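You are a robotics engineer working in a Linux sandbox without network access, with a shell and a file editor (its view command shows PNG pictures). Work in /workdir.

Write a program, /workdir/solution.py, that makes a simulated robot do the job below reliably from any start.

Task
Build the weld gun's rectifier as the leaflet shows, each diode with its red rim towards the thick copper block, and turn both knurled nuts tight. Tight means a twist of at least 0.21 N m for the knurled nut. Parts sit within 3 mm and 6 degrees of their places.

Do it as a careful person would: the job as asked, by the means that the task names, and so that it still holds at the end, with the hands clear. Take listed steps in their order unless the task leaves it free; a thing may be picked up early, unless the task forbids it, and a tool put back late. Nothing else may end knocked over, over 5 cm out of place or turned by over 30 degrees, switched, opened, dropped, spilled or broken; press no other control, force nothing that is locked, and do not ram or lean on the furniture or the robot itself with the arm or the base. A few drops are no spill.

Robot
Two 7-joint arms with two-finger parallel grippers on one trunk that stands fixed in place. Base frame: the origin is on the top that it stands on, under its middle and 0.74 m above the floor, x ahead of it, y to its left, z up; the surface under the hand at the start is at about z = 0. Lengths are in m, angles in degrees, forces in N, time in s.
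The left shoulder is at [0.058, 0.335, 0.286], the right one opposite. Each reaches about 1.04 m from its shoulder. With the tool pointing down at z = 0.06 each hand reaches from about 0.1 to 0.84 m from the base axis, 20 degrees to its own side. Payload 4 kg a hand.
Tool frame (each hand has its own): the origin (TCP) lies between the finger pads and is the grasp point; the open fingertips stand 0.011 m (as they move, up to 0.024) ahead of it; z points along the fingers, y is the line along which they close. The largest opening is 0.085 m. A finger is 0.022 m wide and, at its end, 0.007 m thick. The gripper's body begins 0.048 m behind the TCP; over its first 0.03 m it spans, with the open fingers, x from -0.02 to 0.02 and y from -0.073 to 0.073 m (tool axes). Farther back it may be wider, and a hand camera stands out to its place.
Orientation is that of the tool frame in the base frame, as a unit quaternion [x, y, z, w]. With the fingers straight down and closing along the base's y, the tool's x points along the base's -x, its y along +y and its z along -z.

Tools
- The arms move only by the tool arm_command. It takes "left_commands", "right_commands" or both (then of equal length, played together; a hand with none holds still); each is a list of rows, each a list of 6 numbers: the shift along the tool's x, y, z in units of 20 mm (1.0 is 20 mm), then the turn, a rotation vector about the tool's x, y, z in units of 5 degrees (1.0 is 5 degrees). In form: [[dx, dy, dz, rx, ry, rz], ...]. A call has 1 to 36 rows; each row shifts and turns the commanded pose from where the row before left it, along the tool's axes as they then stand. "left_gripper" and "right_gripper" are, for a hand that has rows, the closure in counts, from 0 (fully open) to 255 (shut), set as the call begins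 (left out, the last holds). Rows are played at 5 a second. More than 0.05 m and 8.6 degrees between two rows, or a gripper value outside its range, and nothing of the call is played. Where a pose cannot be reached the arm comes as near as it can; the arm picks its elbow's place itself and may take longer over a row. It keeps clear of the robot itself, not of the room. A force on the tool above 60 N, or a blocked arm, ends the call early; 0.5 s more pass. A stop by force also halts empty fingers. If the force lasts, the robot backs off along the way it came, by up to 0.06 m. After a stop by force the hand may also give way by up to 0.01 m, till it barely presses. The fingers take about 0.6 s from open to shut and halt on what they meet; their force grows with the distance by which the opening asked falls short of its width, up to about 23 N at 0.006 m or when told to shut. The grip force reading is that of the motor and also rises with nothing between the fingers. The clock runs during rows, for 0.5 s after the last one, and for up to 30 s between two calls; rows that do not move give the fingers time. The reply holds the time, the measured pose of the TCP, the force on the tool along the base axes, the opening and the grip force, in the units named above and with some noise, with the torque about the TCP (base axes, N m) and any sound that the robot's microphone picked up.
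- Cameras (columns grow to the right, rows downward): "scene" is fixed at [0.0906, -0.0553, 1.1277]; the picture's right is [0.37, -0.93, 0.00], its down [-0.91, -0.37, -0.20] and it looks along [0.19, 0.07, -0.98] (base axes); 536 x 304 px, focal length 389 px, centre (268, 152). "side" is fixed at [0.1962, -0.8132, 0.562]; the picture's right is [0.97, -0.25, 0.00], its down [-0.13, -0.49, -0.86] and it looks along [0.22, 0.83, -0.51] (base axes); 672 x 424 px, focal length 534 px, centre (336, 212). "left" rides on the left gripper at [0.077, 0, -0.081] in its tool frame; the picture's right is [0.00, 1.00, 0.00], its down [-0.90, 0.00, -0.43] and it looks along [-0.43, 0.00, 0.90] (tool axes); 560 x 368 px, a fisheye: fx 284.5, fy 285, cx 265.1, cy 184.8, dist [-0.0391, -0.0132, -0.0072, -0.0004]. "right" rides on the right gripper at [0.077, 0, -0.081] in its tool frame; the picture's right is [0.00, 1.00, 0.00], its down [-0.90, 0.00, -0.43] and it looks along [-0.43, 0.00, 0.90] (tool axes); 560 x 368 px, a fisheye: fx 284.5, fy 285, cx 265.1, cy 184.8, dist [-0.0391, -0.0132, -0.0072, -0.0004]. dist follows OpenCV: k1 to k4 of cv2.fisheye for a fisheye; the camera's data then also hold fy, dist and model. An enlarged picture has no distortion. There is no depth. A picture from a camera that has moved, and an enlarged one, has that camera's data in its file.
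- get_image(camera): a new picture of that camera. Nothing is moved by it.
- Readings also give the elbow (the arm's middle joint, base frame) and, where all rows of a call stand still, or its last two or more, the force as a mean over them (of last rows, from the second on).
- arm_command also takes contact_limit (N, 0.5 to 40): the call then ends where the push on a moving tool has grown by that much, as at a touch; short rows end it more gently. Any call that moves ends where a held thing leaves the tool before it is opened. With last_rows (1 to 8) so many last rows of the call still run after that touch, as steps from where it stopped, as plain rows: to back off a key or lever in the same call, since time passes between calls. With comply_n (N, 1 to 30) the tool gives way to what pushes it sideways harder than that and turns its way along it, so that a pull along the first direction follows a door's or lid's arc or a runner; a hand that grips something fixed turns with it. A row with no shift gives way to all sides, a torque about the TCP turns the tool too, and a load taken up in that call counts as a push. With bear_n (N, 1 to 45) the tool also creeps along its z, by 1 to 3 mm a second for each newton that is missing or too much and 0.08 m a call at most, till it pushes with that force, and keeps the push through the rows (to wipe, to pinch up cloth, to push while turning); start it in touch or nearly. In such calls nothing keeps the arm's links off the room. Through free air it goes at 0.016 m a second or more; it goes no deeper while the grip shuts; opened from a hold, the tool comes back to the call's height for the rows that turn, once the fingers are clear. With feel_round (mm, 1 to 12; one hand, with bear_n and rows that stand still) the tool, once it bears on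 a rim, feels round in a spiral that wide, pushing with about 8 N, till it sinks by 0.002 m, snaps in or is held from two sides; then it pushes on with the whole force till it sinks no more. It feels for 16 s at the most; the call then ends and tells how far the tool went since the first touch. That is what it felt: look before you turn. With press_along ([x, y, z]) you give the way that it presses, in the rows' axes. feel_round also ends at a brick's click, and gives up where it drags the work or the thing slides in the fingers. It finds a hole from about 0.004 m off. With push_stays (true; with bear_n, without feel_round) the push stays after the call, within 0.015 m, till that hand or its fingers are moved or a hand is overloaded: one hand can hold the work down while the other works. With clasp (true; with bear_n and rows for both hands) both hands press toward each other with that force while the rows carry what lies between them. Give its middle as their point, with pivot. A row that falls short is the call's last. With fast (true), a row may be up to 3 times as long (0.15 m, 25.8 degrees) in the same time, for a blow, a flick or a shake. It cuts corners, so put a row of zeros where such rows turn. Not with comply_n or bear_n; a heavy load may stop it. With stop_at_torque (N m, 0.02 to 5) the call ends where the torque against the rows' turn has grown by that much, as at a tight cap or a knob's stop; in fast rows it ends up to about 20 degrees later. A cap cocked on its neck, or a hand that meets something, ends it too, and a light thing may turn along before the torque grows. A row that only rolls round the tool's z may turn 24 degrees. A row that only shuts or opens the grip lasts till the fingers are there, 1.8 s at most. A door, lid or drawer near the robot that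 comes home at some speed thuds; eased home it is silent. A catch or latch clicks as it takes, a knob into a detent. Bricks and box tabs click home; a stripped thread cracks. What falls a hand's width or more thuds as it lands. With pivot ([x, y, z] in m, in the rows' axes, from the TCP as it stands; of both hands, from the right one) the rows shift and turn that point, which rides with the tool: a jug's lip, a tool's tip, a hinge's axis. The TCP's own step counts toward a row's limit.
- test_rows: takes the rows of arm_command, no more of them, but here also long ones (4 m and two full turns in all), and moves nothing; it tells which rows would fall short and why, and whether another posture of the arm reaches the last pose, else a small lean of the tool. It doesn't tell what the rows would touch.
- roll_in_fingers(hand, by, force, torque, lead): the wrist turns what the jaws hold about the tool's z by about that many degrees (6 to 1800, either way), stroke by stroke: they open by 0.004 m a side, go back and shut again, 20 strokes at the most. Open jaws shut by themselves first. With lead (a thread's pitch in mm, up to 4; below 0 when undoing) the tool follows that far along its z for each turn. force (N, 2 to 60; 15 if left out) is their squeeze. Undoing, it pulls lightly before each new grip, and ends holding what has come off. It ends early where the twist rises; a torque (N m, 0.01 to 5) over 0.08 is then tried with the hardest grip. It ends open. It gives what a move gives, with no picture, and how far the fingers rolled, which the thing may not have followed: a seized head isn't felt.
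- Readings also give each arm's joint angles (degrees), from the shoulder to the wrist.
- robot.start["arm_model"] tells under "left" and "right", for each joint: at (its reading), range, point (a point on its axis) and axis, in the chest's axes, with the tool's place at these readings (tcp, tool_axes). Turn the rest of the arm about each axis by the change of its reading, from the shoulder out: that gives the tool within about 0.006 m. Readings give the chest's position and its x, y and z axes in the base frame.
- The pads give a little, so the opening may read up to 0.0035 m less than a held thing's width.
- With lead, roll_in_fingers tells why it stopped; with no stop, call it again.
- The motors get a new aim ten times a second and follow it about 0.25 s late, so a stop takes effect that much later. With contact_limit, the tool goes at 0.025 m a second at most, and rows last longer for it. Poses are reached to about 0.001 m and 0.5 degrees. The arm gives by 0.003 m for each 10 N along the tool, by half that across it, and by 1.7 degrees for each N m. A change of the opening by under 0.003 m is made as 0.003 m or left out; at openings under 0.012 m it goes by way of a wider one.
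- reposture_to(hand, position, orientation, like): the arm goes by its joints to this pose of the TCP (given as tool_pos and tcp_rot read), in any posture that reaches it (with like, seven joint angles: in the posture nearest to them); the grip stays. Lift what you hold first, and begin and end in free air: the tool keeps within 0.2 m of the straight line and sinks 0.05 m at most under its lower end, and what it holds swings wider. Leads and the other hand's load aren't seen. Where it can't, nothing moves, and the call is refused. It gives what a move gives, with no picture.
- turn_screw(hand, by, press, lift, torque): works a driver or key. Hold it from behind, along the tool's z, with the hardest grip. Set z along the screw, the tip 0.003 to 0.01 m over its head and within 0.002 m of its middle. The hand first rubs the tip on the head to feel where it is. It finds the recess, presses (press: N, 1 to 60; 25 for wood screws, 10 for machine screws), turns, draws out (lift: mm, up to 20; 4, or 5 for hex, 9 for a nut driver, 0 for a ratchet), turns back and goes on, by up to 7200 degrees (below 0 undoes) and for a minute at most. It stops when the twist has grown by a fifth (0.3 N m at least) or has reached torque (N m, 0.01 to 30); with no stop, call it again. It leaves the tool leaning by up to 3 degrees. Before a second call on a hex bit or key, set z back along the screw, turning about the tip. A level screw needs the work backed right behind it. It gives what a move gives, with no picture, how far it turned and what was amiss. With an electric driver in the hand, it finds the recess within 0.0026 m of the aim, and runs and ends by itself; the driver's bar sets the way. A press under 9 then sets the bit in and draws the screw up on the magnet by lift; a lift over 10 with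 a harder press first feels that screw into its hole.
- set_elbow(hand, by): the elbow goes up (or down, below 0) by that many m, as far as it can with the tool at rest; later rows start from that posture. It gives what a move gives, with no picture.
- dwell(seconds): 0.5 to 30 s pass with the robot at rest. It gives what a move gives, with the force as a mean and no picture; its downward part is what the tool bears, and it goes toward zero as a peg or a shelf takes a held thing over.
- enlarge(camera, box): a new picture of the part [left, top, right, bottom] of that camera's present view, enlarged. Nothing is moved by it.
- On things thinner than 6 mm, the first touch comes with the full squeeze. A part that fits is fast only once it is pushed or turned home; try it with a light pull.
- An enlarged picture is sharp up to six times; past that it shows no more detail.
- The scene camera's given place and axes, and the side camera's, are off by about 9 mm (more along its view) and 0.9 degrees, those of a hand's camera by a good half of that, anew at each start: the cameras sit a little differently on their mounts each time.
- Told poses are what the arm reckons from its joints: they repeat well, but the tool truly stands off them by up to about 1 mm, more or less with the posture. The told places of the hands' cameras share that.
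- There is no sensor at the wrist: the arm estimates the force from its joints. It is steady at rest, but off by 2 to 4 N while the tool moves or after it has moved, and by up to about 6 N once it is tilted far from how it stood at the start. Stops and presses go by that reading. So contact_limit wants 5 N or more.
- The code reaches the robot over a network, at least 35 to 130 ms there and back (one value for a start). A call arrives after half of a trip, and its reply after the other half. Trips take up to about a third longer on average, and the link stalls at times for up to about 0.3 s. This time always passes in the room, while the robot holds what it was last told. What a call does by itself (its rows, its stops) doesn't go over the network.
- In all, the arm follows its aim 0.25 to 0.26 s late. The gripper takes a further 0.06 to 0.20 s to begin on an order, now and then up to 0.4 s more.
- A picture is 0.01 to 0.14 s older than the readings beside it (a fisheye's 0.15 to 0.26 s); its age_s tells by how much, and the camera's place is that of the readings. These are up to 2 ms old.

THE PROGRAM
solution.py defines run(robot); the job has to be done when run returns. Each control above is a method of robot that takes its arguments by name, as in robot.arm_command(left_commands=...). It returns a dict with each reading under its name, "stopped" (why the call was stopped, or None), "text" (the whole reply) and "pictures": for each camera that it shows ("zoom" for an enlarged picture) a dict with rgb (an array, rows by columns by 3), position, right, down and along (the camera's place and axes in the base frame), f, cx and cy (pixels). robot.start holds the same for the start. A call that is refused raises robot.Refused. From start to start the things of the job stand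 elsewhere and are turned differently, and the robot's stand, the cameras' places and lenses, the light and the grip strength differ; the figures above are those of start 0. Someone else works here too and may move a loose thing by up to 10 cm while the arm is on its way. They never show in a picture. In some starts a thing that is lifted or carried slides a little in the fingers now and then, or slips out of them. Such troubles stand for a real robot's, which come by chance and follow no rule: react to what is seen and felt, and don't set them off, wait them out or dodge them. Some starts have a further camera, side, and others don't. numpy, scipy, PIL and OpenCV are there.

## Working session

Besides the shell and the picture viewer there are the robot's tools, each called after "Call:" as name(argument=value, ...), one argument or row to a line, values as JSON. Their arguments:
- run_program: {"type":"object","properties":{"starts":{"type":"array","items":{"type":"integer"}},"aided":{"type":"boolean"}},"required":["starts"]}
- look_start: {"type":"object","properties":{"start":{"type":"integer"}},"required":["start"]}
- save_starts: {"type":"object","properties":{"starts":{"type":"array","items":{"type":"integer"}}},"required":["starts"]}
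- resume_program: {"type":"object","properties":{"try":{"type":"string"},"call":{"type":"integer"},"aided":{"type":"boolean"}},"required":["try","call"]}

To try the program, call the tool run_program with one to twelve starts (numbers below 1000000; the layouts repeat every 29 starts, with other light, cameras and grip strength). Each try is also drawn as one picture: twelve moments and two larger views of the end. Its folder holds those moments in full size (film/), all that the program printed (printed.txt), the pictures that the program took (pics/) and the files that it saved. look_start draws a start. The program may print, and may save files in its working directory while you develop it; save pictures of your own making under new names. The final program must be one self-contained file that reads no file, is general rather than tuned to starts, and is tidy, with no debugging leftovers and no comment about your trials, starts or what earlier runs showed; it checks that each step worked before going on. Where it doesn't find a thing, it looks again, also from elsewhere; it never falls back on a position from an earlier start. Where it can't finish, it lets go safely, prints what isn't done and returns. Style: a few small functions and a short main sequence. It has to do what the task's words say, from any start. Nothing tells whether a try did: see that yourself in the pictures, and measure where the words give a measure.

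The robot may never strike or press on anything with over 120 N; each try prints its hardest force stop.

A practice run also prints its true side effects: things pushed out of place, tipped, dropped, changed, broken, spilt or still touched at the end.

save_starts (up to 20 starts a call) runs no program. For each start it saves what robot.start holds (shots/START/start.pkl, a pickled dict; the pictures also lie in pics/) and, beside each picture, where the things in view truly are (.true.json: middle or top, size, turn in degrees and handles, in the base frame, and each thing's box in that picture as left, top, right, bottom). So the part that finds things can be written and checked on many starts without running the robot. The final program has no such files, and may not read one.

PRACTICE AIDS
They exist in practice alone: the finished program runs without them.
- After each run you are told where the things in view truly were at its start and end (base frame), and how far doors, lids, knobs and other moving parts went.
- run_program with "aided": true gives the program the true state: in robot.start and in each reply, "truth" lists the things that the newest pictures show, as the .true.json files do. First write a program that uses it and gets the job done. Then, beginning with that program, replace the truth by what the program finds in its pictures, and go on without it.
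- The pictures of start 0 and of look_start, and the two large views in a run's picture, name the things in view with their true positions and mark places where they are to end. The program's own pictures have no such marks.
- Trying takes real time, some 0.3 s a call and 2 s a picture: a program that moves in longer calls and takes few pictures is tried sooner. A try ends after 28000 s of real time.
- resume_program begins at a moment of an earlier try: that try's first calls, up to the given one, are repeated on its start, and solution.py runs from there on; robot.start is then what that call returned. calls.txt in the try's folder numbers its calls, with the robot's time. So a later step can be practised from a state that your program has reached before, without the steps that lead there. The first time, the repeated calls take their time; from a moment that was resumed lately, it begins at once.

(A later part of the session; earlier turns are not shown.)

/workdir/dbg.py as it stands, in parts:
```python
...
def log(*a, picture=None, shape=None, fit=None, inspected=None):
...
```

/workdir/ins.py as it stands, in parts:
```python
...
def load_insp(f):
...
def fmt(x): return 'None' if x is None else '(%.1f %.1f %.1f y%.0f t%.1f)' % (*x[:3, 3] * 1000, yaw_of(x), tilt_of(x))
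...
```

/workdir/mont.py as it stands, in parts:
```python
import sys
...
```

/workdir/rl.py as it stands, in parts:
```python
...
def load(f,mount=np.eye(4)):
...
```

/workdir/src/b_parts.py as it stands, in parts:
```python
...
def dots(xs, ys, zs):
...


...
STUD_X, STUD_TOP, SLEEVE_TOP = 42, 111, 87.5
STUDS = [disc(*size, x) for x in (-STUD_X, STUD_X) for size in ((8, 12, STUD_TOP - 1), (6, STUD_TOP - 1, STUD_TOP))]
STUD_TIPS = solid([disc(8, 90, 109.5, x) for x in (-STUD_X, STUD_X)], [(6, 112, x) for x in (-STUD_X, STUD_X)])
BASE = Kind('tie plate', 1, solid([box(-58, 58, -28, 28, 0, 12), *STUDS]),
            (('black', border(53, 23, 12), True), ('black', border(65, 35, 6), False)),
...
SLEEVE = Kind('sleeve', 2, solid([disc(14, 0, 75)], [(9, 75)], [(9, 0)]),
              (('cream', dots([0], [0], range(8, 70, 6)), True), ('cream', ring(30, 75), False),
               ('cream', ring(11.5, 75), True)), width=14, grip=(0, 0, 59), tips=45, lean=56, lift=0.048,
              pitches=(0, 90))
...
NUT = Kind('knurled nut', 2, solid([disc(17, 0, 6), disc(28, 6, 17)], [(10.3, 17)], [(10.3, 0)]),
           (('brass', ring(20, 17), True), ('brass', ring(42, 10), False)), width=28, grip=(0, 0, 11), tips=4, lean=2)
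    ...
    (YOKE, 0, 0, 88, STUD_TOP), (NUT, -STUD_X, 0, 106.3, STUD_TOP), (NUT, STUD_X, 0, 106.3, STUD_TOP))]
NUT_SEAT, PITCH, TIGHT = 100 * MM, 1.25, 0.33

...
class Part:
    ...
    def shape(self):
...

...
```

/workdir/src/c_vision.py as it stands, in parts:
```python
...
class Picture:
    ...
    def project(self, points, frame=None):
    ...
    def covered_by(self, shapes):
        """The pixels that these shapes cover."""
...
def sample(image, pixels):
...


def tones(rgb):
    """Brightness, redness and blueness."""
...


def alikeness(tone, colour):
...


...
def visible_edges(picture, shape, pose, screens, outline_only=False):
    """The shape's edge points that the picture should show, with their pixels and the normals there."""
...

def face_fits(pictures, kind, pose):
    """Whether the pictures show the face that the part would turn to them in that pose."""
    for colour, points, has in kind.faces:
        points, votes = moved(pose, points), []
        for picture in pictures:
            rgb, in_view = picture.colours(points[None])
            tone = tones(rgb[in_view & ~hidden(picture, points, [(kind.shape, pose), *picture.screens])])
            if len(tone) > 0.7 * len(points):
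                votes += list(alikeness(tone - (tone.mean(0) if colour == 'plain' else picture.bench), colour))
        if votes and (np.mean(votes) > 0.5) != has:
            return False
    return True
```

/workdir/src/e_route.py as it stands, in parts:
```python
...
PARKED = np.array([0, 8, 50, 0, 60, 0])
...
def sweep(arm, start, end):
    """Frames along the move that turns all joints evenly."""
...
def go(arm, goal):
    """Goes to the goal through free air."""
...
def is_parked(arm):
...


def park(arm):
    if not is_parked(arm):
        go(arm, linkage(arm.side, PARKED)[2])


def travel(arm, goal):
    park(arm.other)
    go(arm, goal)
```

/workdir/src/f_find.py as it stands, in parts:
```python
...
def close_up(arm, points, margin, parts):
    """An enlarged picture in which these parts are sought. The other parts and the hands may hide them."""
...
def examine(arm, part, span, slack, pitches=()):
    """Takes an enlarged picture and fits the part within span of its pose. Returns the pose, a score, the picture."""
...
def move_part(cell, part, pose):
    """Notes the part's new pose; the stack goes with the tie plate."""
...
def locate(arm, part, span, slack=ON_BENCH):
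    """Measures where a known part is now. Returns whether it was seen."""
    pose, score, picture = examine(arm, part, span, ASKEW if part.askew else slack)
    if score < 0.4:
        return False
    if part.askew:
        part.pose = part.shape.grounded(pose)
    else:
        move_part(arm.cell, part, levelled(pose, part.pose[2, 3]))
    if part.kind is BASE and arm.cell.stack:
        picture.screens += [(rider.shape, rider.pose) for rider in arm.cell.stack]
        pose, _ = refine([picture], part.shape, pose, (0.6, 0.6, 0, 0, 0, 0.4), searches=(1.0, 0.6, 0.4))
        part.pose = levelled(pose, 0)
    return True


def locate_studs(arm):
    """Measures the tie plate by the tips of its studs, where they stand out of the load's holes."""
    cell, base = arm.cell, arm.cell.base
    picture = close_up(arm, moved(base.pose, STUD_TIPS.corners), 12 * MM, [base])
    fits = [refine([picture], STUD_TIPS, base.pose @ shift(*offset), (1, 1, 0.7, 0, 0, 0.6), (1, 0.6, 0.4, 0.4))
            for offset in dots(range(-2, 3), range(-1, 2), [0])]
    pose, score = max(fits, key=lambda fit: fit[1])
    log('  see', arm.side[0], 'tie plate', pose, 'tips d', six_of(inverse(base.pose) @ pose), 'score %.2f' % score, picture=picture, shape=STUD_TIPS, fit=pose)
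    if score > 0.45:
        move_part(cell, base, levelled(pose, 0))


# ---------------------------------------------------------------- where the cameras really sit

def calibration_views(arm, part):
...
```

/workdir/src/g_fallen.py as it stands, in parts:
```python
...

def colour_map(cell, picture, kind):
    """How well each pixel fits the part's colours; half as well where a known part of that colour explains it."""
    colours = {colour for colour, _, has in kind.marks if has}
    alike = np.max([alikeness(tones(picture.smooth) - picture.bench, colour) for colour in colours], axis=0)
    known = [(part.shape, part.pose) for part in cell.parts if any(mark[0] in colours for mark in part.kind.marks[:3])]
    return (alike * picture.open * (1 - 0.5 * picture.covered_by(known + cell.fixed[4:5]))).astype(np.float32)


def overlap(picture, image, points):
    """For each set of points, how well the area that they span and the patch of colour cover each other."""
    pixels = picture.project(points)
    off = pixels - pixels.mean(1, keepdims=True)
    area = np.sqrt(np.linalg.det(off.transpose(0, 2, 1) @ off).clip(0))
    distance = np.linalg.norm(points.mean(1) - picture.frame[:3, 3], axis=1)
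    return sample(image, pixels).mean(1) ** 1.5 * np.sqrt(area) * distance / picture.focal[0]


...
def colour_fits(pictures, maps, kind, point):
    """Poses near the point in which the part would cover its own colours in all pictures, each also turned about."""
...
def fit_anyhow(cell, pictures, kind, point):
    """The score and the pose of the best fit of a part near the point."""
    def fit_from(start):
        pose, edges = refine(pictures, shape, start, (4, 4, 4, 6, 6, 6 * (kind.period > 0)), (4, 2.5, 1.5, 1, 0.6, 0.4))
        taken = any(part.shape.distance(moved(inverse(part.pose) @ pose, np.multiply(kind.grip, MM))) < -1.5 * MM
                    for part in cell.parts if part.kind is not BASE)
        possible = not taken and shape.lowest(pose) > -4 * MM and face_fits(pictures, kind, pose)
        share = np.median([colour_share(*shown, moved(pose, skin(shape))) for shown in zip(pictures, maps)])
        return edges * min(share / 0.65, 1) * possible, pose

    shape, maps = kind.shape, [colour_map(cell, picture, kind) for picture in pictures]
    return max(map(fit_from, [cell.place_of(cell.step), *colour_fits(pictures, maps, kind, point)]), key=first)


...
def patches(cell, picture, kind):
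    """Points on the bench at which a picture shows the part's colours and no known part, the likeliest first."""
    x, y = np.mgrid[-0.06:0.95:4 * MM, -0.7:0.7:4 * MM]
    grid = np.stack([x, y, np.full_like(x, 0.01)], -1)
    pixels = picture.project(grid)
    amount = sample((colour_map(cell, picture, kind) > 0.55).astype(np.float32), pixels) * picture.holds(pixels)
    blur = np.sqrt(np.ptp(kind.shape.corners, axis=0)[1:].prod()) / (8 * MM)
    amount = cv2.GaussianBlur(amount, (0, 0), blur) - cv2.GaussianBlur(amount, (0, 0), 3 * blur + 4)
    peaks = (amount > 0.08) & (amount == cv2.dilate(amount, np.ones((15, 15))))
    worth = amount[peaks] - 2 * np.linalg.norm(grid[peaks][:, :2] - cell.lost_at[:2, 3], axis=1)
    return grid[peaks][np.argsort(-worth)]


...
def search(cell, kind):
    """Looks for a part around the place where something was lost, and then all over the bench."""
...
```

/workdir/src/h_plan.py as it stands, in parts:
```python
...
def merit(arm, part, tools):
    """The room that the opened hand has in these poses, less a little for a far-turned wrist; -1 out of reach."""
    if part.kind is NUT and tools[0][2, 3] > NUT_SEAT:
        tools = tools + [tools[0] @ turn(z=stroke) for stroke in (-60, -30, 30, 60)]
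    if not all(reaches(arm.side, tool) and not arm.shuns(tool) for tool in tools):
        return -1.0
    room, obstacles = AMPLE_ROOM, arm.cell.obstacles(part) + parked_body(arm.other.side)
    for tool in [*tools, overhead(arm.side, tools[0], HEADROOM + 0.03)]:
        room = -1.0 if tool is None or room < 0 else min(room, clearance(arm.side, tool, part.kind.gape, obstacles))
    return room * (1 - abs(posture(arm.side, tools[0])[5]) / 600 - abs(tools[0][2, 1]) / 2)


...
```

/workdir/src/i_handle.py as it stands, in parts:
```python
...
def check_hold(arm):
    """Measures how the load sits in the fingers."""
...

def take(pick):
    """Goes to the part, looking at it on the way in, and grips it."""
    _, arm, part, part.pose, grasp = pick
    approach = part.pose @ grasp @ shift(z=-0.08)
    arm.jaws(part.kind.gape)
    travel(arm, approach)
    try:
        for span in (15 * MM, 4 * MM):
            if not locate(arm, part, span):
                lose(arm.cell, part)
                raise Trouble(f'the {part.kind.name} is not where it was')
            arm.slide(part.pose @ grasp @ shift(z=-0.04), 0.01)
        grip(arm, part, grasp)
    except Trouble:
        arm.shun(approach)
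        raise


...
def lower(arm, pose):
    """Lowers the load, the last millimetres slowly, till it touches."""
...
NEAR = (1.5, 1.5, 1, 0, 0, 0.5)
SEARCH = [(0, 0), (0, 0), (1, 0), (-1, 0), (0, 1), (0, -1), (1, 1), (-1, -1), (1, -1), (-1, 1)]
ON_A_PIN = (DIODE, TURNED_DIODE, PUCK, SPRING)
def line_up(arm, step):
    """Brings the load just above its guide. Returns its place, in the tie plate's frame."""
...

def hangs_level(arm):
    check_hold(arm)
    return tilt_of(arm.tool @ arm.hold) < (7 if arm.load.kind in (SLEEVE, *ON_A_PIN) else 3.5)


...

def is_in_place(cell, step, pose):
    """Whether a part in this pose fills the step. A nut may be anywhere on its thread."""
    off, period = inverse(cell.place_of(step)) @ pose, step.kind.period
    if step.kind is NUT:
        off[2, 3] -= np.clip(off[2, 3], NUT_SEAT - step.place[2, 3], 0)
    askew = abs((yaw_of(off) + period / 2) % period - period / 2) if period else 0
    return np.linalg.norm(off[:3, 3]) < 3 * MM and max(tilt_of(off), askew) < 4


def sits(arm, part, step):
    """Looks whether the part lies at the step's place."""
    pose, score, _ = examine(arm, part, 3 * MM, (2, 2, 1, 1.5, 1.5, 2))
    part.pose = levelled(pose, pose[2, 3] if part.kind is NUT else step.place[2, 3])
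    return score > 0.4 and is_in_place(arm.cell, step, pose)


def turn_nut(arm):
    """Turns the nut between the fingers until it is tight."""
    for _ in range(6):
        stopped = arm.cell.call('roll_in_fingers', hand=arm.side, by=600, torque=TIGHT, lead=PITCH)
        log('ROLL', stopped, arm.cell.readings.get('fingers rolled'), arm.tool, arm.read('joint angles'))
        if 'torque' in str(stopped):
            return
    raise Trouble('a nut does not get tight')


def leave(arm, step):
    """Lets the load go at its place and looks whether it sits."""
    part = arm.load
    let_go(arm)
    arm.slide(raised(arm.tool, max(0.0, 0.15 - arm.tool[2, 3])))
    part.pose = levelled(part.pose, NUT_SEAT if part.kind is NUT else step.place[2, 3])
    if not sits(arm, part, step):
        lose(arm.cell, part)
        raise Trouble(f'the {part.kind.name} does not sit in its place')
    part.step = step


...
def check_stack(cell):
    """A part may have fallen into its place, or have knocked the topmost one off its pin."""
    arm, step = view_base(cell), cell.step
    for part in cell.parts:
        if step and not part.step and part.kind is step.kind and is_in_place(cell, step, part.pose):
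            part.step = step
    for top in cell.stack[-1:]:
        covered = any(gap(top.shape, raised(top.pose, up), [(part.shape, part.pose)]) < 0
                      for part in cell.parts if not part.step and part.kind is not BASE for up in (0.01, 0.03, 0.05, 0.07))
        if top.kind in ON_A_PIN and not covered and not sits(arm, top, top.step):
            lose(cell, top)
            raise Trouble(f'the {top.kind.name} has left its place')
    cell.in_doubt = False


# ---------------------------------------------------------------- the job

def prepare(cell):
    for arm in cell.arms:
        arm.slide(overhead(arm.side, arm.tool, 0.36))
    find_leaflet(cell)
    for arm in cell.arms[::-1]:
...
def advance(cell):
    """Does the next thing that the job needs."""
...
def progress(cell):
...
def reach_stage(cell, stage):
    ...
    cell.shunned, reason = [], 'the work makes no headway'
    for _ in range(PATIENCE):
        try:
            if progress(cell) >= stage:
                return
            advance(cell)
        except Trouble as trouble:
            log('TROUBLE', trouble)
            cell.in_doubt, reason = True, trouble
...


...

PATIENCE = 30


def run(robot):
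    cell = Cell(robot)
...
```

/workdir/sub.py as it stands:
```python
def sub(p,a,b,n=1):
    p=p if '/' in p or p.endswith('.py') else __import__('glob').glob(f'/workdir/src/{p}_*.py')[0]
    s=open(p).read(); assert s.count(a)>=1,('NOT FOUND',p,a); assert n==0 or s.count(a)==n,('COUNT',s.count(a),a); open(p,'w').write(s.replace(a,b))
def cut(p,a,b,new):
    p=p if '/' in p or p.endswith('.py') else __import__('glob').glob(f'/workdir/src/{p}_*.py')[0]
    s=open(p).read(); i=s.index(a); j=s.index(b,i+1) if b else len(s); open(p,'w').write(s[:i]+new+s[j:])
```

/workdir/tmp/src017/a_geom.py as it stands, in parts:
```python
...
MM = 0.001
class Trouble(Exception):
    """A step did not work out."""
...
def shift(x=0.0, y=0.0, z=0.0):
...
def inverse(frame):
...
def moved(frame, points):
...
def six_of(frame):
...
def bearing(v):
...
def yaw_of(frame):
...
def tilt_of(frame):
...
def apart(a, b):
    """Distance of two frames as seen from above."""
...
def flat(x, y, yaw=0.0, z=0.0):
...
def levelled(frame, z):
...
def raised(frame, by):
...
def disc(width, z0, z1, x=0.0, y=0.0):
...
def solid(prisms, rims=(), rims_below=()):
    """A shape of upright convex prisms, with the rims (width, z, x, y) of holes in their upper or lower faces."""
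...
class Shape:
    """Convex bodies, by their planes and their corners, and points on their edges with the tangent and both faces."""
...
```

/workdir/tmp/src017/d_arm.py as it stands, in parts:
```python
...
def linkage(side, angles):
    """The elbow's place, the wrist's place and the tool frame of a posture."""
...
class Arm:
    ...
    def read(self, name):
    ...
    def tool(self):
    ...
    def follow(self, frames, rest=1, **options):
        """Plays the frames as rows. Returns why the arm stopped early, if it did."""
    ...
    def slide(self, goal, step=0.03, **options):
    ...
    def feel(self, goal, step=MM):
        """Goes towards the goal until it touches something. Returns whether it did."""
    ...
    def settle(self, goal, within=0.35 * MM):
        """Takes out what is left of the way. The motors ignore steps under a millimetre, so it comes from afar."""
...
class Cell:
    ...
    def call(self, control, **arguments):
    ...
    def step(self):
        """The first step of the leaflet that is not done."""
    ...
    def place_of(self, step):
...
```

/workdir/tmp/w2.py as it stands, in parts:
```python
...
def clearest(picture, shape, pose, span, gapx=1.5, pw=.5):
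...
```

```bash
cd /workdir && for s in 112 116 117 118 119; do echo == $s; grep 'ROLL\|seat knurled\|grip . knurled' runs/018_start$s/log.txt | sed -E 's/  +/ /g; s/the twist at the wrist rose to the torque asked for/TORQUE/; s/knurled //; s/\.000//' | cut -c1-110 | grep -v 'grip . nut.* 2[78]\.[0-9] y'; done
```

```text
== 112
870 seat nut True 0.216 (194.6 -281.8 106.5 y9.2 t0.7) [-1.3 -1.7 2.2] 
917 ROLL None 600 (194.5 -280.8 131.1 y-51.1 t0.6) [ 75. 52. -5.1 57.6 3.6 70.8 -28.3] 
963 ROLL None 600 (194.6 -280.7 128.1 y-111.2 t0.6) [ 69.3 53.9 -20.2 57. 17.3 72.1 24. ] 
1020 ROLL None 600 (194.3 -281.6 126.3 y8.7 t1.3) [ 79.9 52.8 5.5 56.5 -4.3 72. -83.9] 
1060 ROLL TORQUE 365 (194.1 -281.4 124.4 y43.9 t1.1) [ 82.9 53. 12.9 57. -10.7 72. -115.4] 
1105 seat nut True 2.481 (181.2 -199.4 108.8 y-80.8 t0.4) [-0.8 -1.6 0.8] 
1151 ROLL None 600 (180.9 -198.2 136.2 y-141.0 t0.9) [ 60.2 44.3 -30. 79.4 22.3 62.5 47.6] 
1198 ROLL None 600 (180.0 -198.3 135.3 y159.3 t0.6) [ 54.4 48.5 -43.7 78.8 34. 66.7 98.8] 
1244 ROLL None 600 (180.1 -198.3 133.4 y99.1 t0.6) [ 49.8 53.6 -56.5 78.8 45.2 71.9 151.5] 
1307 ROLL TORQUE 562 (180.3 -197.8 130.4 y-112.1 t1.3) [ 65.4 43.5 -21.4 78.9 16.6 61.8 22.5] 
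1330 grip l nut 27.300 (194.3 -281.9 126.6 y-46.3 t0.2) [-0.3 -1.8 1.3] 
1341 ROLL TORQUE 1 (194.0 -281.9 125.6 y-48.0 t0.3) [ 74.4 52.5 -7.3 57.9 6.1 70.1 -33. ] 
1360 grip l nut 27.300 (180.4 -199.0 126.8 y-82.6 t0.0) [-1. -2.6 1.2] 
1371 ROLL TORQUE 1 (180.5 -198.8 126.6 y-84.8 t0.1) [ 67.9 42.4 -16. 80.6 12.4 58.9 -1.6] 
== 116
729 seat nut True 0.583 (212.3 35.4 106.9 y60.9 t0.3) [-0.7 -2.1 -1.3] 
776 ROLL None 600 (213.3 36.1 132.0 y1.0 t0.6) [ 68.1 24.9 2. 110.9 -2.2 44.1 -63.6] 
822 ROLL None 600 (214.0 35.5 129.6 y-58.7 t1.1) [ 76.6 25.1 14.1 112. -10.1 43.6 -115.1] 
869 ROLL None 600 (213.7 35.6 127.8 y-119.0 t0.7) [ 91.6 27.6 34.4 112.6 -22.1 45.8 -163.7] 
925 ROLL TORQUE 383 (214.1 35.7 126.6 y25.5 t0.7) [ 61.4 25.7 -7.2 111.6 4.3 42.5 -45.6] 
986 seat nut True 0.422 (252.9 108.9 106.7 y-44.3 t0.5) [-0.5 1.4 0.8] 
1024 ROLL None 600 (254.0 108.8 131.9 y75.7 t0.8) [ -5.1 49.5 -88.9 127.3 56.9 66.6 169.4] 
1079 ROLL None 600 (253.5 108.9 129.1 y-165.1 t1.0) [ 3.6 27.2 -60.8 127.7 36.5 44.3 75.8] 
1126 ROLL None 600 (253.5 109.1 127.0 y134.9 t1.5) [ -1.9 36.9 -74.9 127.9 48.9 53.1 121. ] 
1187 ROLL None 600 (253.5 109.4 126.2 y-117.9 t1.5) [ 8.2 24.4 -53.7 128.3 32.7 41.3 32.8] 
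1230 ROLL TORQUE 245 (253.9 109.3 126.6 y-6.3 t1.2) [ 32.4 16.4 -20.7 129.1 11.7 35.6 -55.5] 
1248 grip l nut 27.200 (213.0 36.3 127.0 y-64.7 t0.3) [2.1 0.8 0.2] 
1284 ROLL TORQUE 240 (213.4 36.4 125.8 y-137.8 t0.6) [ 26.4 27.5 -48.7 121.7 31. 43.9 42.6] 
1303 grip l nut 28.100 (253.9 109.2 127.1 y-51.2 t0.1) [ 3.7 2.1 -0.8] 
1315 ROLL TORQUE 1 (254.1 108.9 126.5 y-67.6 t0.1) [ 19.1 19.4 -36.3 128.1 18.6 37.6 -1.1] 
== 117
788 seat nut True 1.613 (255.9 -1.1 107.9 y56.7 t0.5) [-0.5 1.6 -1. ] 
835 ROLL None 600 (255.6 -1.0 132.0 y-3.8 t0.9) [ 66.1 24. 9.4 112.8 -5.4 44.4 -57.4] 
881 ROLL None 600 (256.0 -1.7 130.0 y-63.7 t1.6) [ 71.2 24.9 16.4 112.6 -9.4 45.4 -113.2] 
928 ROLL None 600 (256.4 -0.4 127.5 y-124.1 t2.0) [ 82.1 27.2 32.6 112.8 -20.4 47.5 -162. ] 
968 ROLL TORQUE 342 (256.0 -0.5 126.2 y-85.5 t1.6) [ 76.8 26.1 24.8 112.9 -15.6 45.8 -128.6] 
1015 seat nut True 0.552 (172.2 4.8 106.9 y-78.2 t0.7) [ 0.6 -0.3 0.3] 
1071 ROLL None 600 (172.0 4.1 131.7 y41.6 t1.9) [ 31.9 31.4 -53.9 117.3 -147.5 -49.5 33.7] 
1119 ROLL None 600 (171.9 4.4 130.0 y-18.8 t2.2) [ 24.3 43.1 -72.4 116.9 -132.5 -60.4 77.9] 
1166 ROLL None 600 (171.5 4.2 127.1 y-79.2 t2.4) [ 22.9 52.7 -82.6 116.8 -124. -70.3 128.8] 
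1207 ROLL TORQUE 362 (172.2 5.5 126.1 y-46.1 t2.0) [ 23.8 45.7 -75.1 117.5 -129.2 -62.4 101.8] 
1226 grip l nut 27.200 (256.4 -2.7 127.5 y-55.3 t0.1) [1.8 1.5 1.9] 
1237 ROLL TORQUE 2 (256.5 -2.9 127.4 y-58.0 t0.2) [ 25. 34. -49.7 112.1 -145.9 -49.6 145.1] 
1255 grip l nut 26.900 (171.8 6.7 127.1 y-76.0 t0.2) [0.8 2.6 0.9] 
1266 ROLL TORQUE 2 (172.0 6.7 126.4 y-78.4 t0.2) [ 29.7 32.3 -57.3 119.9 -142.4 -47.6 148.6] 
== 118
926 seat nut True 0.594 (223.4 -11.7 106.9 y68.8 t0.2) [ 0. -1.4 0.8] 
973 ROLL None 600 (223.6 -11.9 131.8 y8.9 t0.6) [ 71.9 20.9 11.4 118.5 -5.4 40.8 -48.3] 
1020 ROLL None 600 (223.7 -11.8 129.9 y-50.9 t1.2) [ 76. 20.9 16.8 119.5 -8.6 39.6 -104.8] 
1068 ROLL None 600 (223.6 -11.6 128.0 y-111.4 t1.2) [ 87.8 22.8 31.9 119.8 -16.9 40.9 -156.5] 
1108 ROLL TORQUE 352 (223.6 -12.4 126.3 y-84.3 t1.1) [ 86.7 22.7 30.8 120.1 -16.9 40.3 -129.3] 
1153 seat nut True 0.450 (140.6 -2.1 106.8 y-80.9 t0.8) [-1.2 1.8 0.1] 
1200 ROLL None 600 (140.7 -3.0 131.2 y-140.9 t1.0) [ 46.8 25.6 -39.3 118.6 23.2 44.5 40.3] 
1247 ROLL None 600 (140.5 -3.5 129.1 y159.3 t1.7) [ 36.6 33. -56.7 117.8 36.4 50.7 86.3] 
1294 ROLL None 600 (139.7 -3.6 127.5 y99.4 t2.1) [ 30.9 42.7 -71.8 117.7 48.9 60.1 132.5] 
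1333 ROLL TORQUE 346 (139.6 -3.0 126.0 y145.2 t2.2) [ 35.6 35.4 -60.2 117.9 40.2 52.6 95.9] 
1355 grip l nut 28 (223.4 -11.4 127.7 y-69.2 t0.1) [-0.9 0.7 0.9] 
1367 ROLL TORQUE 2 (223.4 -11.8 127.1 y-86.2 t0.2) [ 42.2 27.3 -30.1 113.6 19.4 44.1 2.5] 
1385 grip l nut 28 (139.8 -1.6 126.5 y-80.0 t0.2) [-3. -0.8 0.5] 
1397 ROLL TORQUE 1 (140.1 -1.1 126.1 y-97.4 t0.2) [ 49. 24.5 -35.6 120.5 21.5 41.1 -1.1] 
== 119
877 seat nut True 0.123 (287.0 74.5 106.4 y53.0 t0.7) [-0.5 1.2 -0.2] 
923 ROLL None 600 (288.2 74.9 131.2 y-7.0 t1.3) [ 70.1 32.9 14.1 97. -8.9 52.2 -59.7] 
970 ROLL None 600 (288.6 74.5 129.2 y-67.3 t2.0) [ 76.3 34.6 24.3 96.5 -16.3 54.4 -113.2] 
1018 ROLL None 600 (288.4 74.3 127.2 y-127.5 t1.8) [ 86.5 37.9 41.1 97.3 -28.1 57.5 -162.7] 
1058 ROLL TORQUE 342 (288.5 74.6 125.9 y-77.6 t1.7) [ 79.8 35.5 29.5 97.2 -19.8 54.4 -120.4] 
1100 seat nut True -0.070 (352.6 126.2 106.2 y53.6 t0.5) [-0.1 0.3 0.8] 
1147 ROLL None 600 (354.6 126.9 132.0 y-5.9 t2.1) [ 62.3 42.1 9. 78. -6.3 62.4 -58.2] 
1194 ROLL None 600 (354.6 126.1 129.8 y-65.8 t2.9) [ 68.1 43.4 20. 77.7 -14.6 64.2 -112. ] 
1241 ROLL None 600 (355.1 127.0 127.9 y-125.8 t2.3) [ 74.3 45.1 32.8 78.8 -25.4 65.7 -163.6] 
1281 ROLL TORQUE 344 (355.0 127.1 126.1 y-117.5 t2.2) [ 72.9 44.7 30.2 78.9 -23.7 64.8 -156.6] 
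1302 grip r nut 28 (288.4 74.5 127.4 y57.7 t0.4) [1.1 0.4 0.6] 
1314 ROLL TORQUE 1 (288.4 74.3 126.9 y41.9 t0.3) [ 55.9 32.9 -6.8 97.8 5.1 49.7 -23.1] 
1331 grip r nut 27.200 (353.7 126.4 128.2 y62.3 t0.6) [1. 1.2 0.3] 
1342 ROLL TORQUE 1 (353.7 126.5 128.1 y58.2 t0.6) [ 51.4 41.2 -10.1 81.3 8.1 57.6 -5.3] 
```

```bash
cd /workdir && grep -n 'yoke' runs/018_start115/log.txt | sed -E 's/ d \[[^]]*\]//; s/  +/ /g' | cut -c1-150 | head -30; cat > tmp/y1.py <<'EOF'
exec(open('/workdir/ins.py').read())
c,pics,kind,point,pose=load_insp('runs/018_start115/insp315.pkl')
ims=[]
for p in pics:
    im=p.smooth.clip(0,255).astype(np.uint8); m=colour_map(c,p,kind); print(p.bench, im.shape)
    k=400/im.shape[0]; f=lambda a:cv2.resize(a,(int(im.shape[1]*k),400))
    ims.append(np.vstack([f(im),f(np.dstack([m*255]*3).astype(np.uint8))]))
cv2.imwrite('tmp/o.png',np.hstack(ims)[...,::-1])
EOF
python3 tmp/y1.py
```

```text
57:87 see r yoke (938.0 70.8 -6.5 y109.7 t0.6) score 0.71 #22
90:140 see l yoke (942.2 59.6 -0.2 y108.6 t1.5) score 0.85 #37
100:148 see l yoke (-112.6 -294.2 0.3 y89.6 t0.6) score 0.17 #46
101:148 see l yoke (-141.2 -123.3 0.7 y129.5 t0.1) score 0.04 #47
102:148 see l yoke (542.3 168.3 0.1 y0.5 t0.1) score 0.11 #48
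140:192 see l yoke (448.6 -180.6 0.0 y71.8 t0.0) score 0.03 #69
141:192 see l yoke (371.0 -134.8 -0.0 y-6.8 t0.0) score 0.05 #70
142:192 see l yoke (681.8 -235.8 -0.0 y0.6 t0.0) score 0.03 #71
153:202 see l yoke (940.7 66.7 -0.0 y109.7 t0.0) score 0.76 #81
524:1271 SLIDE yoke left (933.9 72.5 26.5 y-40.3 t45.0) (892.1 69.1 29.5 y-15.3 t45.0) (0, 0, 6) (30, 210) 
527:1291 see l yoke (940.2 66.2 -0.2 y-70.1 t0.0) score 0.81 #313
528:1293 see l yoke (939.7 66.2 -0.1 y-70.2 t0.0) score 0.60 #314
529:1303 grip l yoke 29.100 (934.6 70.9 32.3 y-40.1 t45.6) [-0.7 -0.9 3.8] 
534:1333 INSPECT yoke [892. 72. 10.] 0.0 (663.1 -155.8 88.0 y172.1 t0.0) #315
538:1352 INSPECT yoke [ 752. -188. 10.] 0.156 (661.8 -156.0 87.1 y171.8 t1.0) #316
542:1364 INSPECT yoke [ 804. -256. 10.] 0.000 (662.1 -154.9 87.3 y172.6 t2.3) #317
547:1393 INSPECT yoke [ 564. -148. 10.] 0.164 (662.6 -155.9 87.8 y172.1 t1.2) #318
551:1407 INSPECT yoke [ 660. -228. 10.] 0.002 (661.9 -155.4 87.3 y171.5 t0.8) #319
555:1427 INSPECT yoke [ 760. -240. 10.] 0.010 (662.0 -155.1 88.4 y172.5 t1.4) #320
561:1457 INSPECT yoke [ 760. -428. 10.] 0.0 (663.1 -155.8 88.0 y172.1 t0.0) #321
562:1457 INSPECT yoke [440. 484. 10.] 0 None #322
566:1480 INSPECT yoke [ 464. -344. 10.] 0.0 (663.1 -155.8 88.0 y172.1 t0.0) #323
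572:1509 INSPECT yoke [576. -92. 10.] 0.192 (663.1 -155.8 87.4 y171.7 t1.2) #324
576:1528 INSPECT yoke [ 720. -236. 10.] 0.137 (662.2 -156.0 87.7 y172.5 t0.5) #325
582:1563 INSPECT yoke [ 736. -152. 10.] 0.018 (662.7 -155.2 87.6 y172.1 t2.1) #326
586:1592 INSPECT yoke [ 632. -140. 10.] 0.022 (662.8 -155.5 86.7 y171.7 t1.4) #327
592:1619 INSPECT yoke [436. 40. 10.] 0.0 (663.1 -155.8 88.0 y172.1 t0.0) #328
596:1645 INSPECT yoke [416. -28. 10.] 0.0 (663.1 -155.8 88.0 y172.1 t0.0) #329
597:1645 INSPECT yoke [876. 520. 10.] 0 None #330
603:1672 INSPECT yoke [ 808. -432. 10.] 0.0 (663.1 -155.8 88.0 y172.1 t0.0) #331
[ 4.745 -0.287  0.28 ] (560, 560, 3)
[ 4.745 -0.287  0.28 ] (560, 560, 3)
[ 4.745 -0.287  0.28 ] (560, 560, 3)
```

View /workdir/tmp/o.png

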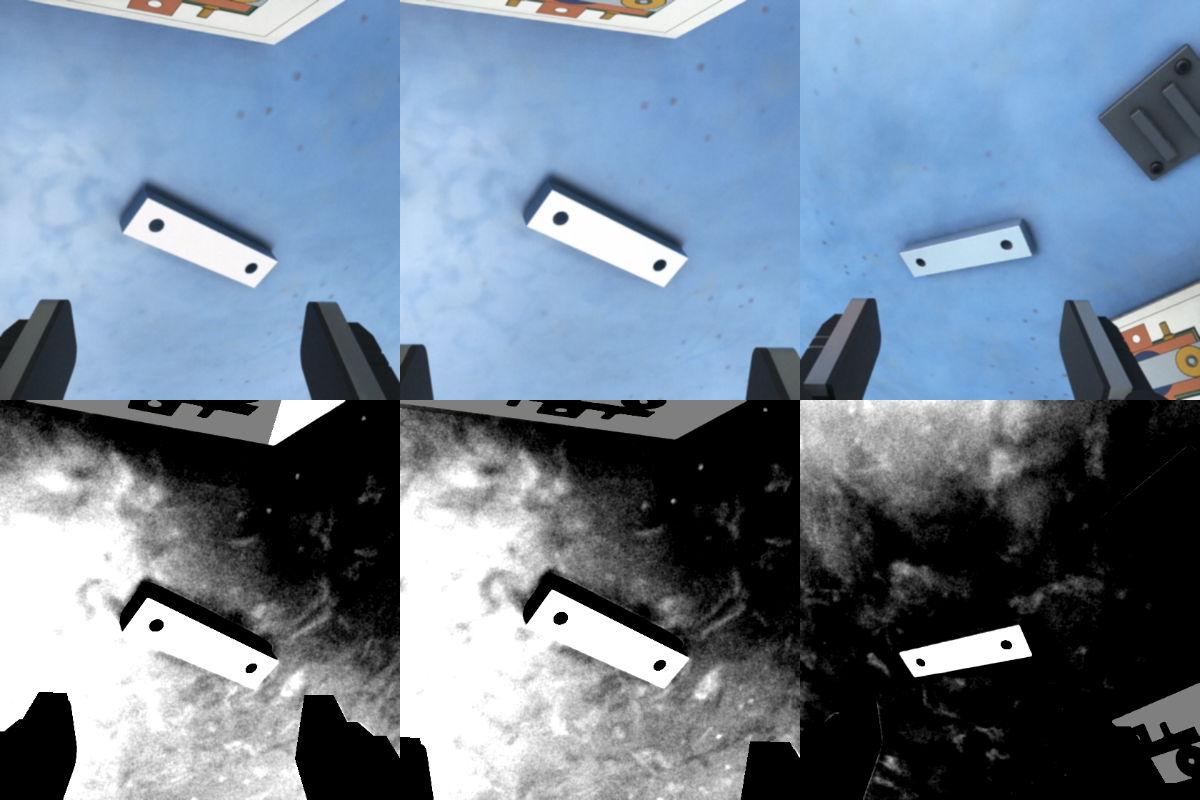

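```bash
cd /workdir && cp -r src tmp/src018 && python3 - <<'EOF'
from sub import *
# posture
sub('e','''def park(arm):
    if not is_parked(arm):
        go(arm, linkage(arm.side, PARKED)[2])


def travel(arm, goal):
    park(arm.other)
    go(arm, goal)
''','''def is_wound_up(arm):
    """Whether the arm has drifted far from the postures that its moves are planned for."""
    angles = arm.read('joint angles')
    return abs(angles[2]) > 65 or angles[5] < 0


def park(arm):
    """Takes the arm up out of the way, and unwinds it there."""
    home, angles = linkage(arm.side, PARKED)[2], np.insert(PARKED, 2, 0)
    if not is_parked(arm):
        try:
            go(arm, home)
        except Trouble:
            arm.slide(raised(arm.tool, max(0.0, 0.35 - arm.tool[2, 3])))
            if arm.tool[2, 3] < 0.3:
                raise
    if np.abs(arm.read('joint angles') - angles).max() > 15:
        arm.cell.call('reposture_to', hand=arm.side, position=home[:3, 3].tolist(), like=angles.tolist(),
                      orientation=Rotation.from_matrix(home[:3, :3]).as_quat().tolist())
        log(' unwound', arm.side, arm.read('joint angles').round().astype(int))


def travel(arm, goal):
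    """Goes to the goal with the other arm out of the way; a wound-up arm goes by way of its parking place."""
    park(arm.other)
    if is_wound_up(arm) and (arm.cell.in_doubt or not arm.load):
        park(arm)
    go(arm, goal)
    if is_wound_up(arm) and not arm.load:
        park(arm)
        go(arm, goal)
''')
# stud tips
sub('b','''STUD_TIPS = solid([disc(8, 90, 109.5, x) for x in (-STUD_X, STUD_X)], [(6, 112, x) for x in (-STUD_X, STUD_X)])
''','''STUD_END = solid([disc(8, -11, -2.5), disc(6, -2.5, 0)], [(6, 0)])
STUD_TIP = Shape(STUD_END.planes, STUD_END.hulls, STUD_END.edges[STUD_END.face_a[:, 2] >= 0])
TIP_PLACES = dots((-STUD_X, STUD_X), [0], [112])
''')
sub('c','''def face_fits(''','''def clearest(picture, shape, point, span):
    """The place level with the point at which the shape's outline lies on the clearest colour steps."""
    outline, _, normals = visible_edges(picture, shape, shift(*point), [], outline_only=True)
    places = point + np.mgrid[-span:span:41j, -span:span:41j, 0:1].reshape(3, -1).T
    if not len(outline):
        return point
    pixels = picture.project(outline + places[:, None])
    steps = sample(picture.smooth, pixels + 1.5 * normals) - sample(picture.smooth, pixels - 1.5 * normals)
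    return places[np.sqrt(np.linalg.norm(steps, axis=-1)).mean(1).argmax()]


def face_fits(''')
cut('f','def locate_studs','# ----','''def locate_studs(arm):
    """Measures the tie plate by the tips of its studs, where they stand out of the load's holes."""
    base = arm.cell.base
    tips = moved(base.pose, TIP_PLACES)
    picture = close_up(arm, tips, 17 * MM, [base])
    eye = picture.frame[:3, 3]
    rays = np.array([clearest(picture, STUD_TIP, tip, 3.5 * MM) for tip in tips]) - eye
    a, b = eye + rays * 2 * STUD_X * MM / np.linalg.norm(rays[1] - rays[0])
    log('  see', arm.side[0], 'tie plate', flat(*(a + b)[:2] / 2, bearing(b - a), a[2] - tips[0, 2]), 'tips d', six_of(inverse(base.pose) @ flat(*(a + b)[:2] / 2, bearing(b - a))), 'score 1.00', picture=picture, shape=STUD_TIP, fit=shift(*a))
    if abs(a[2] - tips[0, 2]) < 3.5 * MM:
        move_part(arm.cell, base, flat(*(a + b)[:2] / 2, bearing(b - a)))


''')
sub('f','''    if score < 0.4:
        return False
    if part.askew''','''    if score < (0.3 if apart(pose, part.pose) < 2 * MM else 0.4):
        return False
    if part.askew''')
# seat
cut('i','def hangs_level','def is_in_place','''def sink(arm, pose, depth):
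    """Lowers the load into its guide, and on for as long as it is in. Returns whether it got to its place."""
    arm.feel(raised(pose, depth - 6 * MM if depth > 0.01 else -4 * MM) @ inverse(arm.hold))
    for _ in range(5):
        check_hold(arm)
        off = inverse(pose) @ arm.tool @ arm.hold
        level = tilt_of(off) < (7 if arm.load.kind in (SLEEVE, *ON_A_PIN) else 3.5)
        log(' seat', arm.load.kind.name, level, off[2, 3] * 1000, arm.tool @ arm.hold, arm.read('wrist_force'))
        if level and -3 * MM < off[2, 3] < min(0.55 * depth, 6 * MM):
            return True
        if off[2, 3] + STUD_X * MM * abs(off[2, 0]) > depth - 3.5 * MM:
            break
        lower(arm, pose)
    return False


def seat(arm, step):
    """Lowers the load over its guide; where it catches, it lifts it and tries close by."""
    base, place = arm.cell.base, line_up(arm, step)
    depth = step.gate - place[2, 3]
    for dx, dy in SEARCH:
        check_hold(arm)
        if step.gate == SLEEVE_TOP * MM:
            locate_studs(arm)
        else:
            locate(arm, base, 2 * MM, NEAR)
        pose = base.pose @ place @ shift(dx, dy)
        arm.settle(raised(pose, depth + 4 * MM) @ inverse(arm.hold))
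        if sink(arm, pose, depth):
            return
        arm.slide(raised(arm.tool, step.gate + 6 * MM - (arm.tool @ arm.hold)[2, 3]), 6 * MM)
    raise Trouble(f'the {step.kind.name} does not go down to its place')


''')
sub('i','''SEARCH = [(0, 0), (0, 0), (1, 0), (-1, 0), (0, 1), (0, -1), (1, 1), (-1, -1), (1, -1), (-1, 1)]''',
'''SEARCH = np.array([(0, 0), (0, 0), (2, 0), (-2, 0), (0, 2), (0, -2), (3, 3), (-3, -3), (3, -3), (-3, 3)]) * 0.4 * MM''')
# nuts
sub('b','NUT_SEAT, PITCH, TIGHT = 100 * MM, 1.25, 0.33','''NUT_SEAT, PITCH = 100 * MM, 1.25
TWISTS = (0.33, 0.28, 0.24)  # N m; the smaller ones are asked for where the fingers slip before the full one''')
cut('i','def is_in_place','def leave','''def is_in_place(cell, step, pose):
    """Whether a part in this pose fills the step. A nut may be anywhere on its thread."""
    off, period = inverse(cell.place_of(step)) @ pose, step.kind.period
    if step.kind is NUT:
        off[2, 3] -= np.clip(off[2, 3], NUT_SEAT - 2 * MM - step.place[2, 3], 0)
    askew = abs((yaw_of(off) + period / 2) % period - period / 2) if period else 0
    return np.linalg.norm(off[:3, 3]) < 3 * MM and max(tilt_of(off), askew) < (10 if step.kind is NUT else 4)


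def sits(arm, part, step):
    """Looks whether the part lies at the step's place."""
    pose, score, _ = examine(arm, part, 3 * MM, (2, 2, 3 if part.kind is NUT else 1, 1.5, 1.5, 2))
    part.pose = levelled(pose, pose[2, 3] if part.kind is NUT else step.place[2, 3])
    return score > 0.4 and is_in_place(arm.cell, step, pose)


def turn_nut(arm):
    """Turns the nut between the fingers, a quarter turn at a time. Returns whether it got tight."""
    way = (arm.tool @ arm.hold)[2, 3] - NUT_SEAT
    start = raised(arm.tool, 3 * MM - way)
    for twist_asked in np.repeat(TWISTS, (6 + int(max(way, 0) / MM / PITCH * 4), 2, 4)):
        stopped = arm.cell.call('roll_in_fingers', hand=arm.side, by=90, torque=float(twist_asked), lead=PITCH)
        log('ROLL', twist_asked, stopped, arm.cell.readings.get('fingers rolled'), arm.tool, arm.opening * 1000, arm.read('joint angles').round().astype(int))
        if 'torque' in str(stopped):
            return True
        arm.follow(sweep(arm, arm.tool, start) + [start])
    return False


''')
sub('i','''    take(pick)
    turn_nut(pick.arm)
    leave(pick.arm, nut.step)
    nut.tight = nut.pose[2, 3] < NUT_SEAT + 2.5 * MM
''','''    take(pick)
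    turned = turn_nut(pick.arm)
    leave(pick.arm, nut.step)
    nut.tight = turned and nut.pose[2, 3] < NUT_SEAT + 2.5 * MM
''')
sub('h','for stroke in (-60, -30, 30, 60)]','for stroke in (30, 60, 90)]')
sub('i','''is_in_place(cell, step, part.pose):
            part.step = step''','''is_in_place(cell, step, part.pose):
            part.step, part.pose = step, levelled(part.pose, part.pose[2, 3])''')
# glare
cut('g','def colour_map','def overlap(','''def outshines(picture):
    """How much brighter each pixel is than what lies around it, from 0 to 1; glare on the bench is not."""
    grey = picture.smooth.mean(-1)
    around = cv2.medianBlur(grey.astype(np.uint8), min(len(grey) // 4 * 2 + 1, 251))
    return np.clip(10 * np.log((grey + 8) / (around + 8.0)) - 0.6, 0, 1)


def colour_map(cell, picture, kind):
    """How well each pixel fits the part's colours; half as well where a known part of that colour explains it."""
    colours, tone = {colour for colour, _, has in kind.marks if has}, tones(picture.smooth) - picture.bench
    alike = np.max([alikeness(tone, colour) * (outshines(picture) if colour == 'pale' else 1) for colour in colours], 0)
    known = [(part.shape, part.pose) for part in cell.parts if any(mark[0] in colours for mark in part.kind.marks[:3])]
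    return (alike * picture.open * (1 - 0.5 * picture.covered_by(known + cell.fixed[4:5]))).astype(np.float32)


''')
sub('g','''    return max(map(fit_from, [cell.place_of(cell.step), *colour_fits(pictures, maps, kind, point)]), key=first)''',
'''    in_place = [raised(cell.place_of(cell.step), by) for by in (0, -6 * MM)]
    return max(map(fit_from, in_place + colour_fits(pictures, maps, kind, point)), key=first)''')
sub('g','-0.06:0.95:4 * MM','-0.06:1.05:4 * MM')
# patience
sub('i','''    for _ in range(PATIENCE):
        try:
            if progress(cell) >= stage:
                return
            advance(cell)''','''    for _ in range(PATIENCE):
        if progress(cell) >= stage:
            return
        if cell.readings['t'] > TIME_LIMIT:
            break
        try:
            advance(cell)''')
sub('i','''PATIENCE = 30


''','')
sub('i','''# ---------------------------------------------------------------- the job

''','''# ---------------------------------------------------------------- the job

PATIENCE, TIME_LIMIT = 30, 6000


''')
EOF
python3 tmp/y1.py; cat tmp/z7.py
```

```text
[ 4.745 -0.287  0.28 ] (560, 560, 3)
[ 4.745 -0.287  0.28 ] (560, 560, 3)
[ 4.745 -0.287  0.28 ] (560, 560, 3)
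exec(open('/workdir/ins.py').read())
from multiprocessing import Pool
cv2.setNumThreads(1)
cases='0:133 0:79 102:83 102:142 102:148 103:152 103:156 103:162 103:185 106:98 106:134 106:148 108:64 108:71 108:75 108:99 108:111 108:248 109:182 11:524 3:81 3:180'.split()
exec(sys.argv[1] if len(sys.argv)>1 else '')
def one(cs):
    global SEED
    s,n=cs.split(':'); c,pics,kind,pt,pose=load_insp('runs/017_start%s/insp%03d.pkl'%(s,int(n))); out=[]; t=time.time()
    for SEED in range(6):
        sc,p=fit_anyhow(c,pics,kind,pt); out.append(sc)
    return cs,kind.name,np.round(out,2),fmt(p),round((time.time()-t)/6,1)
with Pool(2) as P: res=P.map(one,cases,1)
for r in res: print(*r)
a=np.array([r[2] for r in res]); print('bad',(a<a.max(1,keepdims=True)-.12).sum(),'lost',(a<.5).sum(),'mean',a.mean())
```

View /workdir/tmp/o.png

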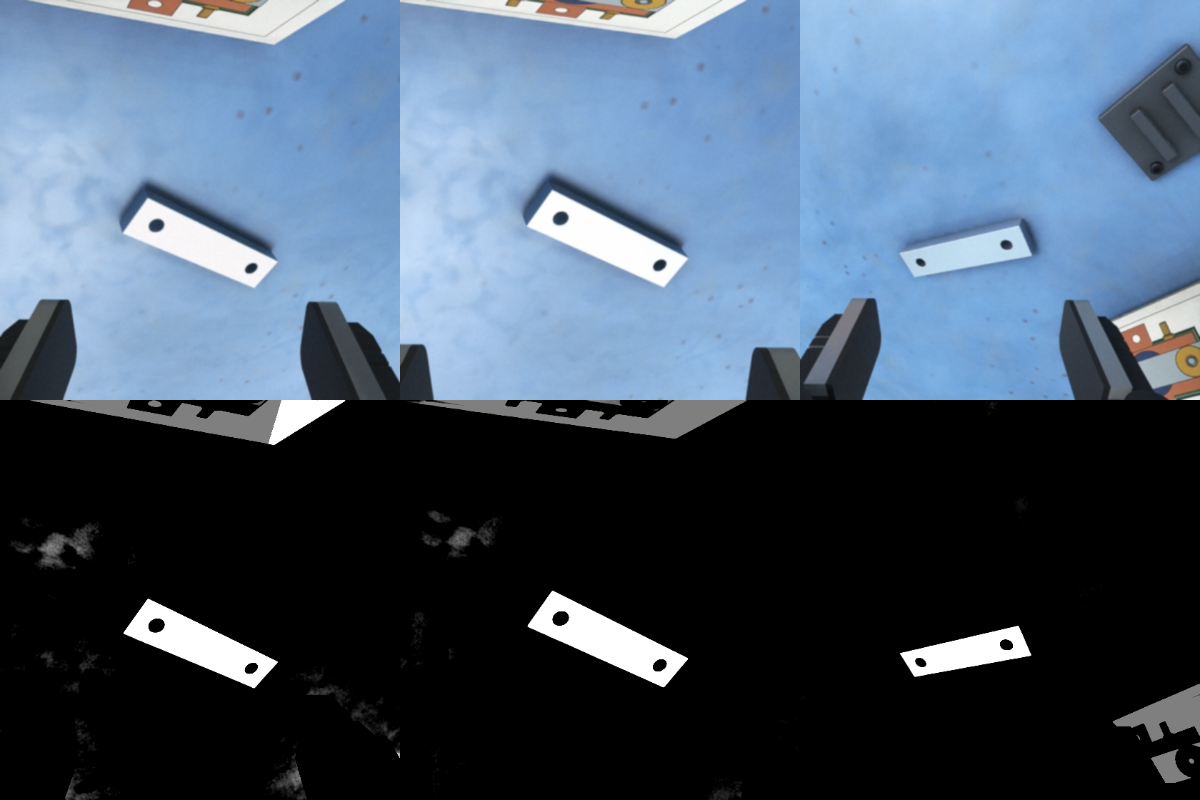

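```bash
cd /workdir && cat > tmp/z8.py <<'EOF'
exec(open('/workdir/ins.py').read())
from multiprocessing import Pool
cv2.setNumThreads(1)
cases=[]
for f in sorted(glob.glob('runs/01[78]*/log.txt')):
    for l in open(f):
        m=re.search(r'INSPECT ([a-z ]+) \[.*\] (\S+) \(.*#(\d+)',l)
        if m and (float(m.group(2))>.45 and ('018' in f or 'diode' in l or 'yoke' in l) or ('start113' in f and int(m.group(3)) in (182,184,194)) or ('start115' in f and m.group(3)=='315')): cases.append((f[:-7]+'insp%03d.pkl'%int(m.group(3)),float(m.group(2))))
def one(cs):
    c,pics,kind,pt,pose=load_insp(cs[0]); out=[]
    for _ in range(2):
        sc,p=fit_anyhow(c,pics,kind,pt); out.append(sc)
    return cs[0][5:],kind.name,cs[1],np.round(out,2),fmt(p),fmt(pose)
with Pool(2) as P: res=P.map(one,cases,1)
for r in res: print(*r)
EOF
time python3 tmp/z8.py
```

```text
017_start0/insp133.pkl turned diode 0.71 [0.74 0.74] (484.2 32.6 1.3 y122 t2.8) (485.3 32.2 0.5 y143 t3.8)
017_start106/insp148.pkl diode 0.836 [0.91 0.91] (308.9 365.0 0.2 y-126 t0.7) (308.6 365.3 0.6 y122 t1.6)
017_start108/insp248.pkl diode 0.779 [0.91 0.92] (116.1 95.6 17.6 y85 t0.5) (115.8 95.9 17.8 y-1 t1.8)
017_start109/insp182.pkl diode 0.473 [0.79 0.79] (538.4 -220.6 16.3 y171 t1.3) (538.3 -218.2 18.8 y30 t11.9)
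017_start11/insp524.pkl diode 0.632 [0.91 0.87] (354.8 55.2 17.0 y168 t0.4) (355.4 55.1 17.6 y-107 t5.1)
018_start110/insp127.pkl thin copper plate 0.5 [0.39 0.54] (338.8 103.6 77.6 y41 t17.5) (338.8 103.6 77.5 y41 t17.5)
018_start113/insp182.pkl knurled nut 0.434 [0.84 0.84] (340.2 161.7 100.3 y12 t1.1) (335.1 164.9 101.8 y40 t29.1)
018_start113/insp184.pkl knurled nut 0.44 [0.77 0.77] (340.8 162.7 100.6 y12 t2.6) (340.7 163.6 105.1 y12 t0.6)
018_start113/insp186.pkl knurled nut 0.616 [0.89 0.89] (340.8 162.4 100.4 y12 t1.8) (338.8 161.7 100.5 y45 t7.8)
018_start113/insp190.pkl knurled nut 0.452 [0.83 0.83] (340.3 162.3 100.3 y12 t0.5) (344.9 163.2 100.5 y96 t21.5)
018_start113/insp194.pkl knurled nut 0.433 [0.9 0.9] (340.3 163.3 100.3 y12 t1.3) (345.1 162.2 100.7 y152 t28.7)
018_start113/insp202.pkl knurled nut 0.57 [0.83 0.83] (340.2 163.8 99.9 y12 t2.1) (334.6 164.2 101.0 y-116 t17.8)
018_start113/insp206.pkl knurled nut 0.679 [0.81 0.79] (341.5 162.5 100.1 y-143 t2.0) (341.2 162.8 100.7 y36 t1.5)
018_start115/insp315.pkl yoke 0.0 [0.85 0.56] (910.4 65.0 -0.0 y157 t0.7) (663.1 -155.8 88.0 y172 t0.0)
018_start118/insp105.pkl diode 0.956 [0.95 0.95] (134.7 64.6 0.5 y20 t0.5) (134.8 64.6 0.5 y20 t0.5)
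018_start118/insp161.pkl turned diode 0.688 [0.74 0.74] (431.5 -200.7 1.0 y-74 t0.7) (431.6 -200.8 1.3 y-58 t1.5)
018_start119/insp187.pkl knurled nut 0.723 [0.37 0.4 ] (292.1 -107.3 1.7 y-31 t26.8) (296.3 -103.2 0.6 y-118 t0.7)
018_start121/insp125.pkl thin copper plate 0.738 [0.74 0.74] (265.6 379.1 -0.3 y32 t0.2) (265.6 379.1 -0.3 y32 t0.2)
real	0m47.111s
user	1m28.569s
sys	0m0.739s
```

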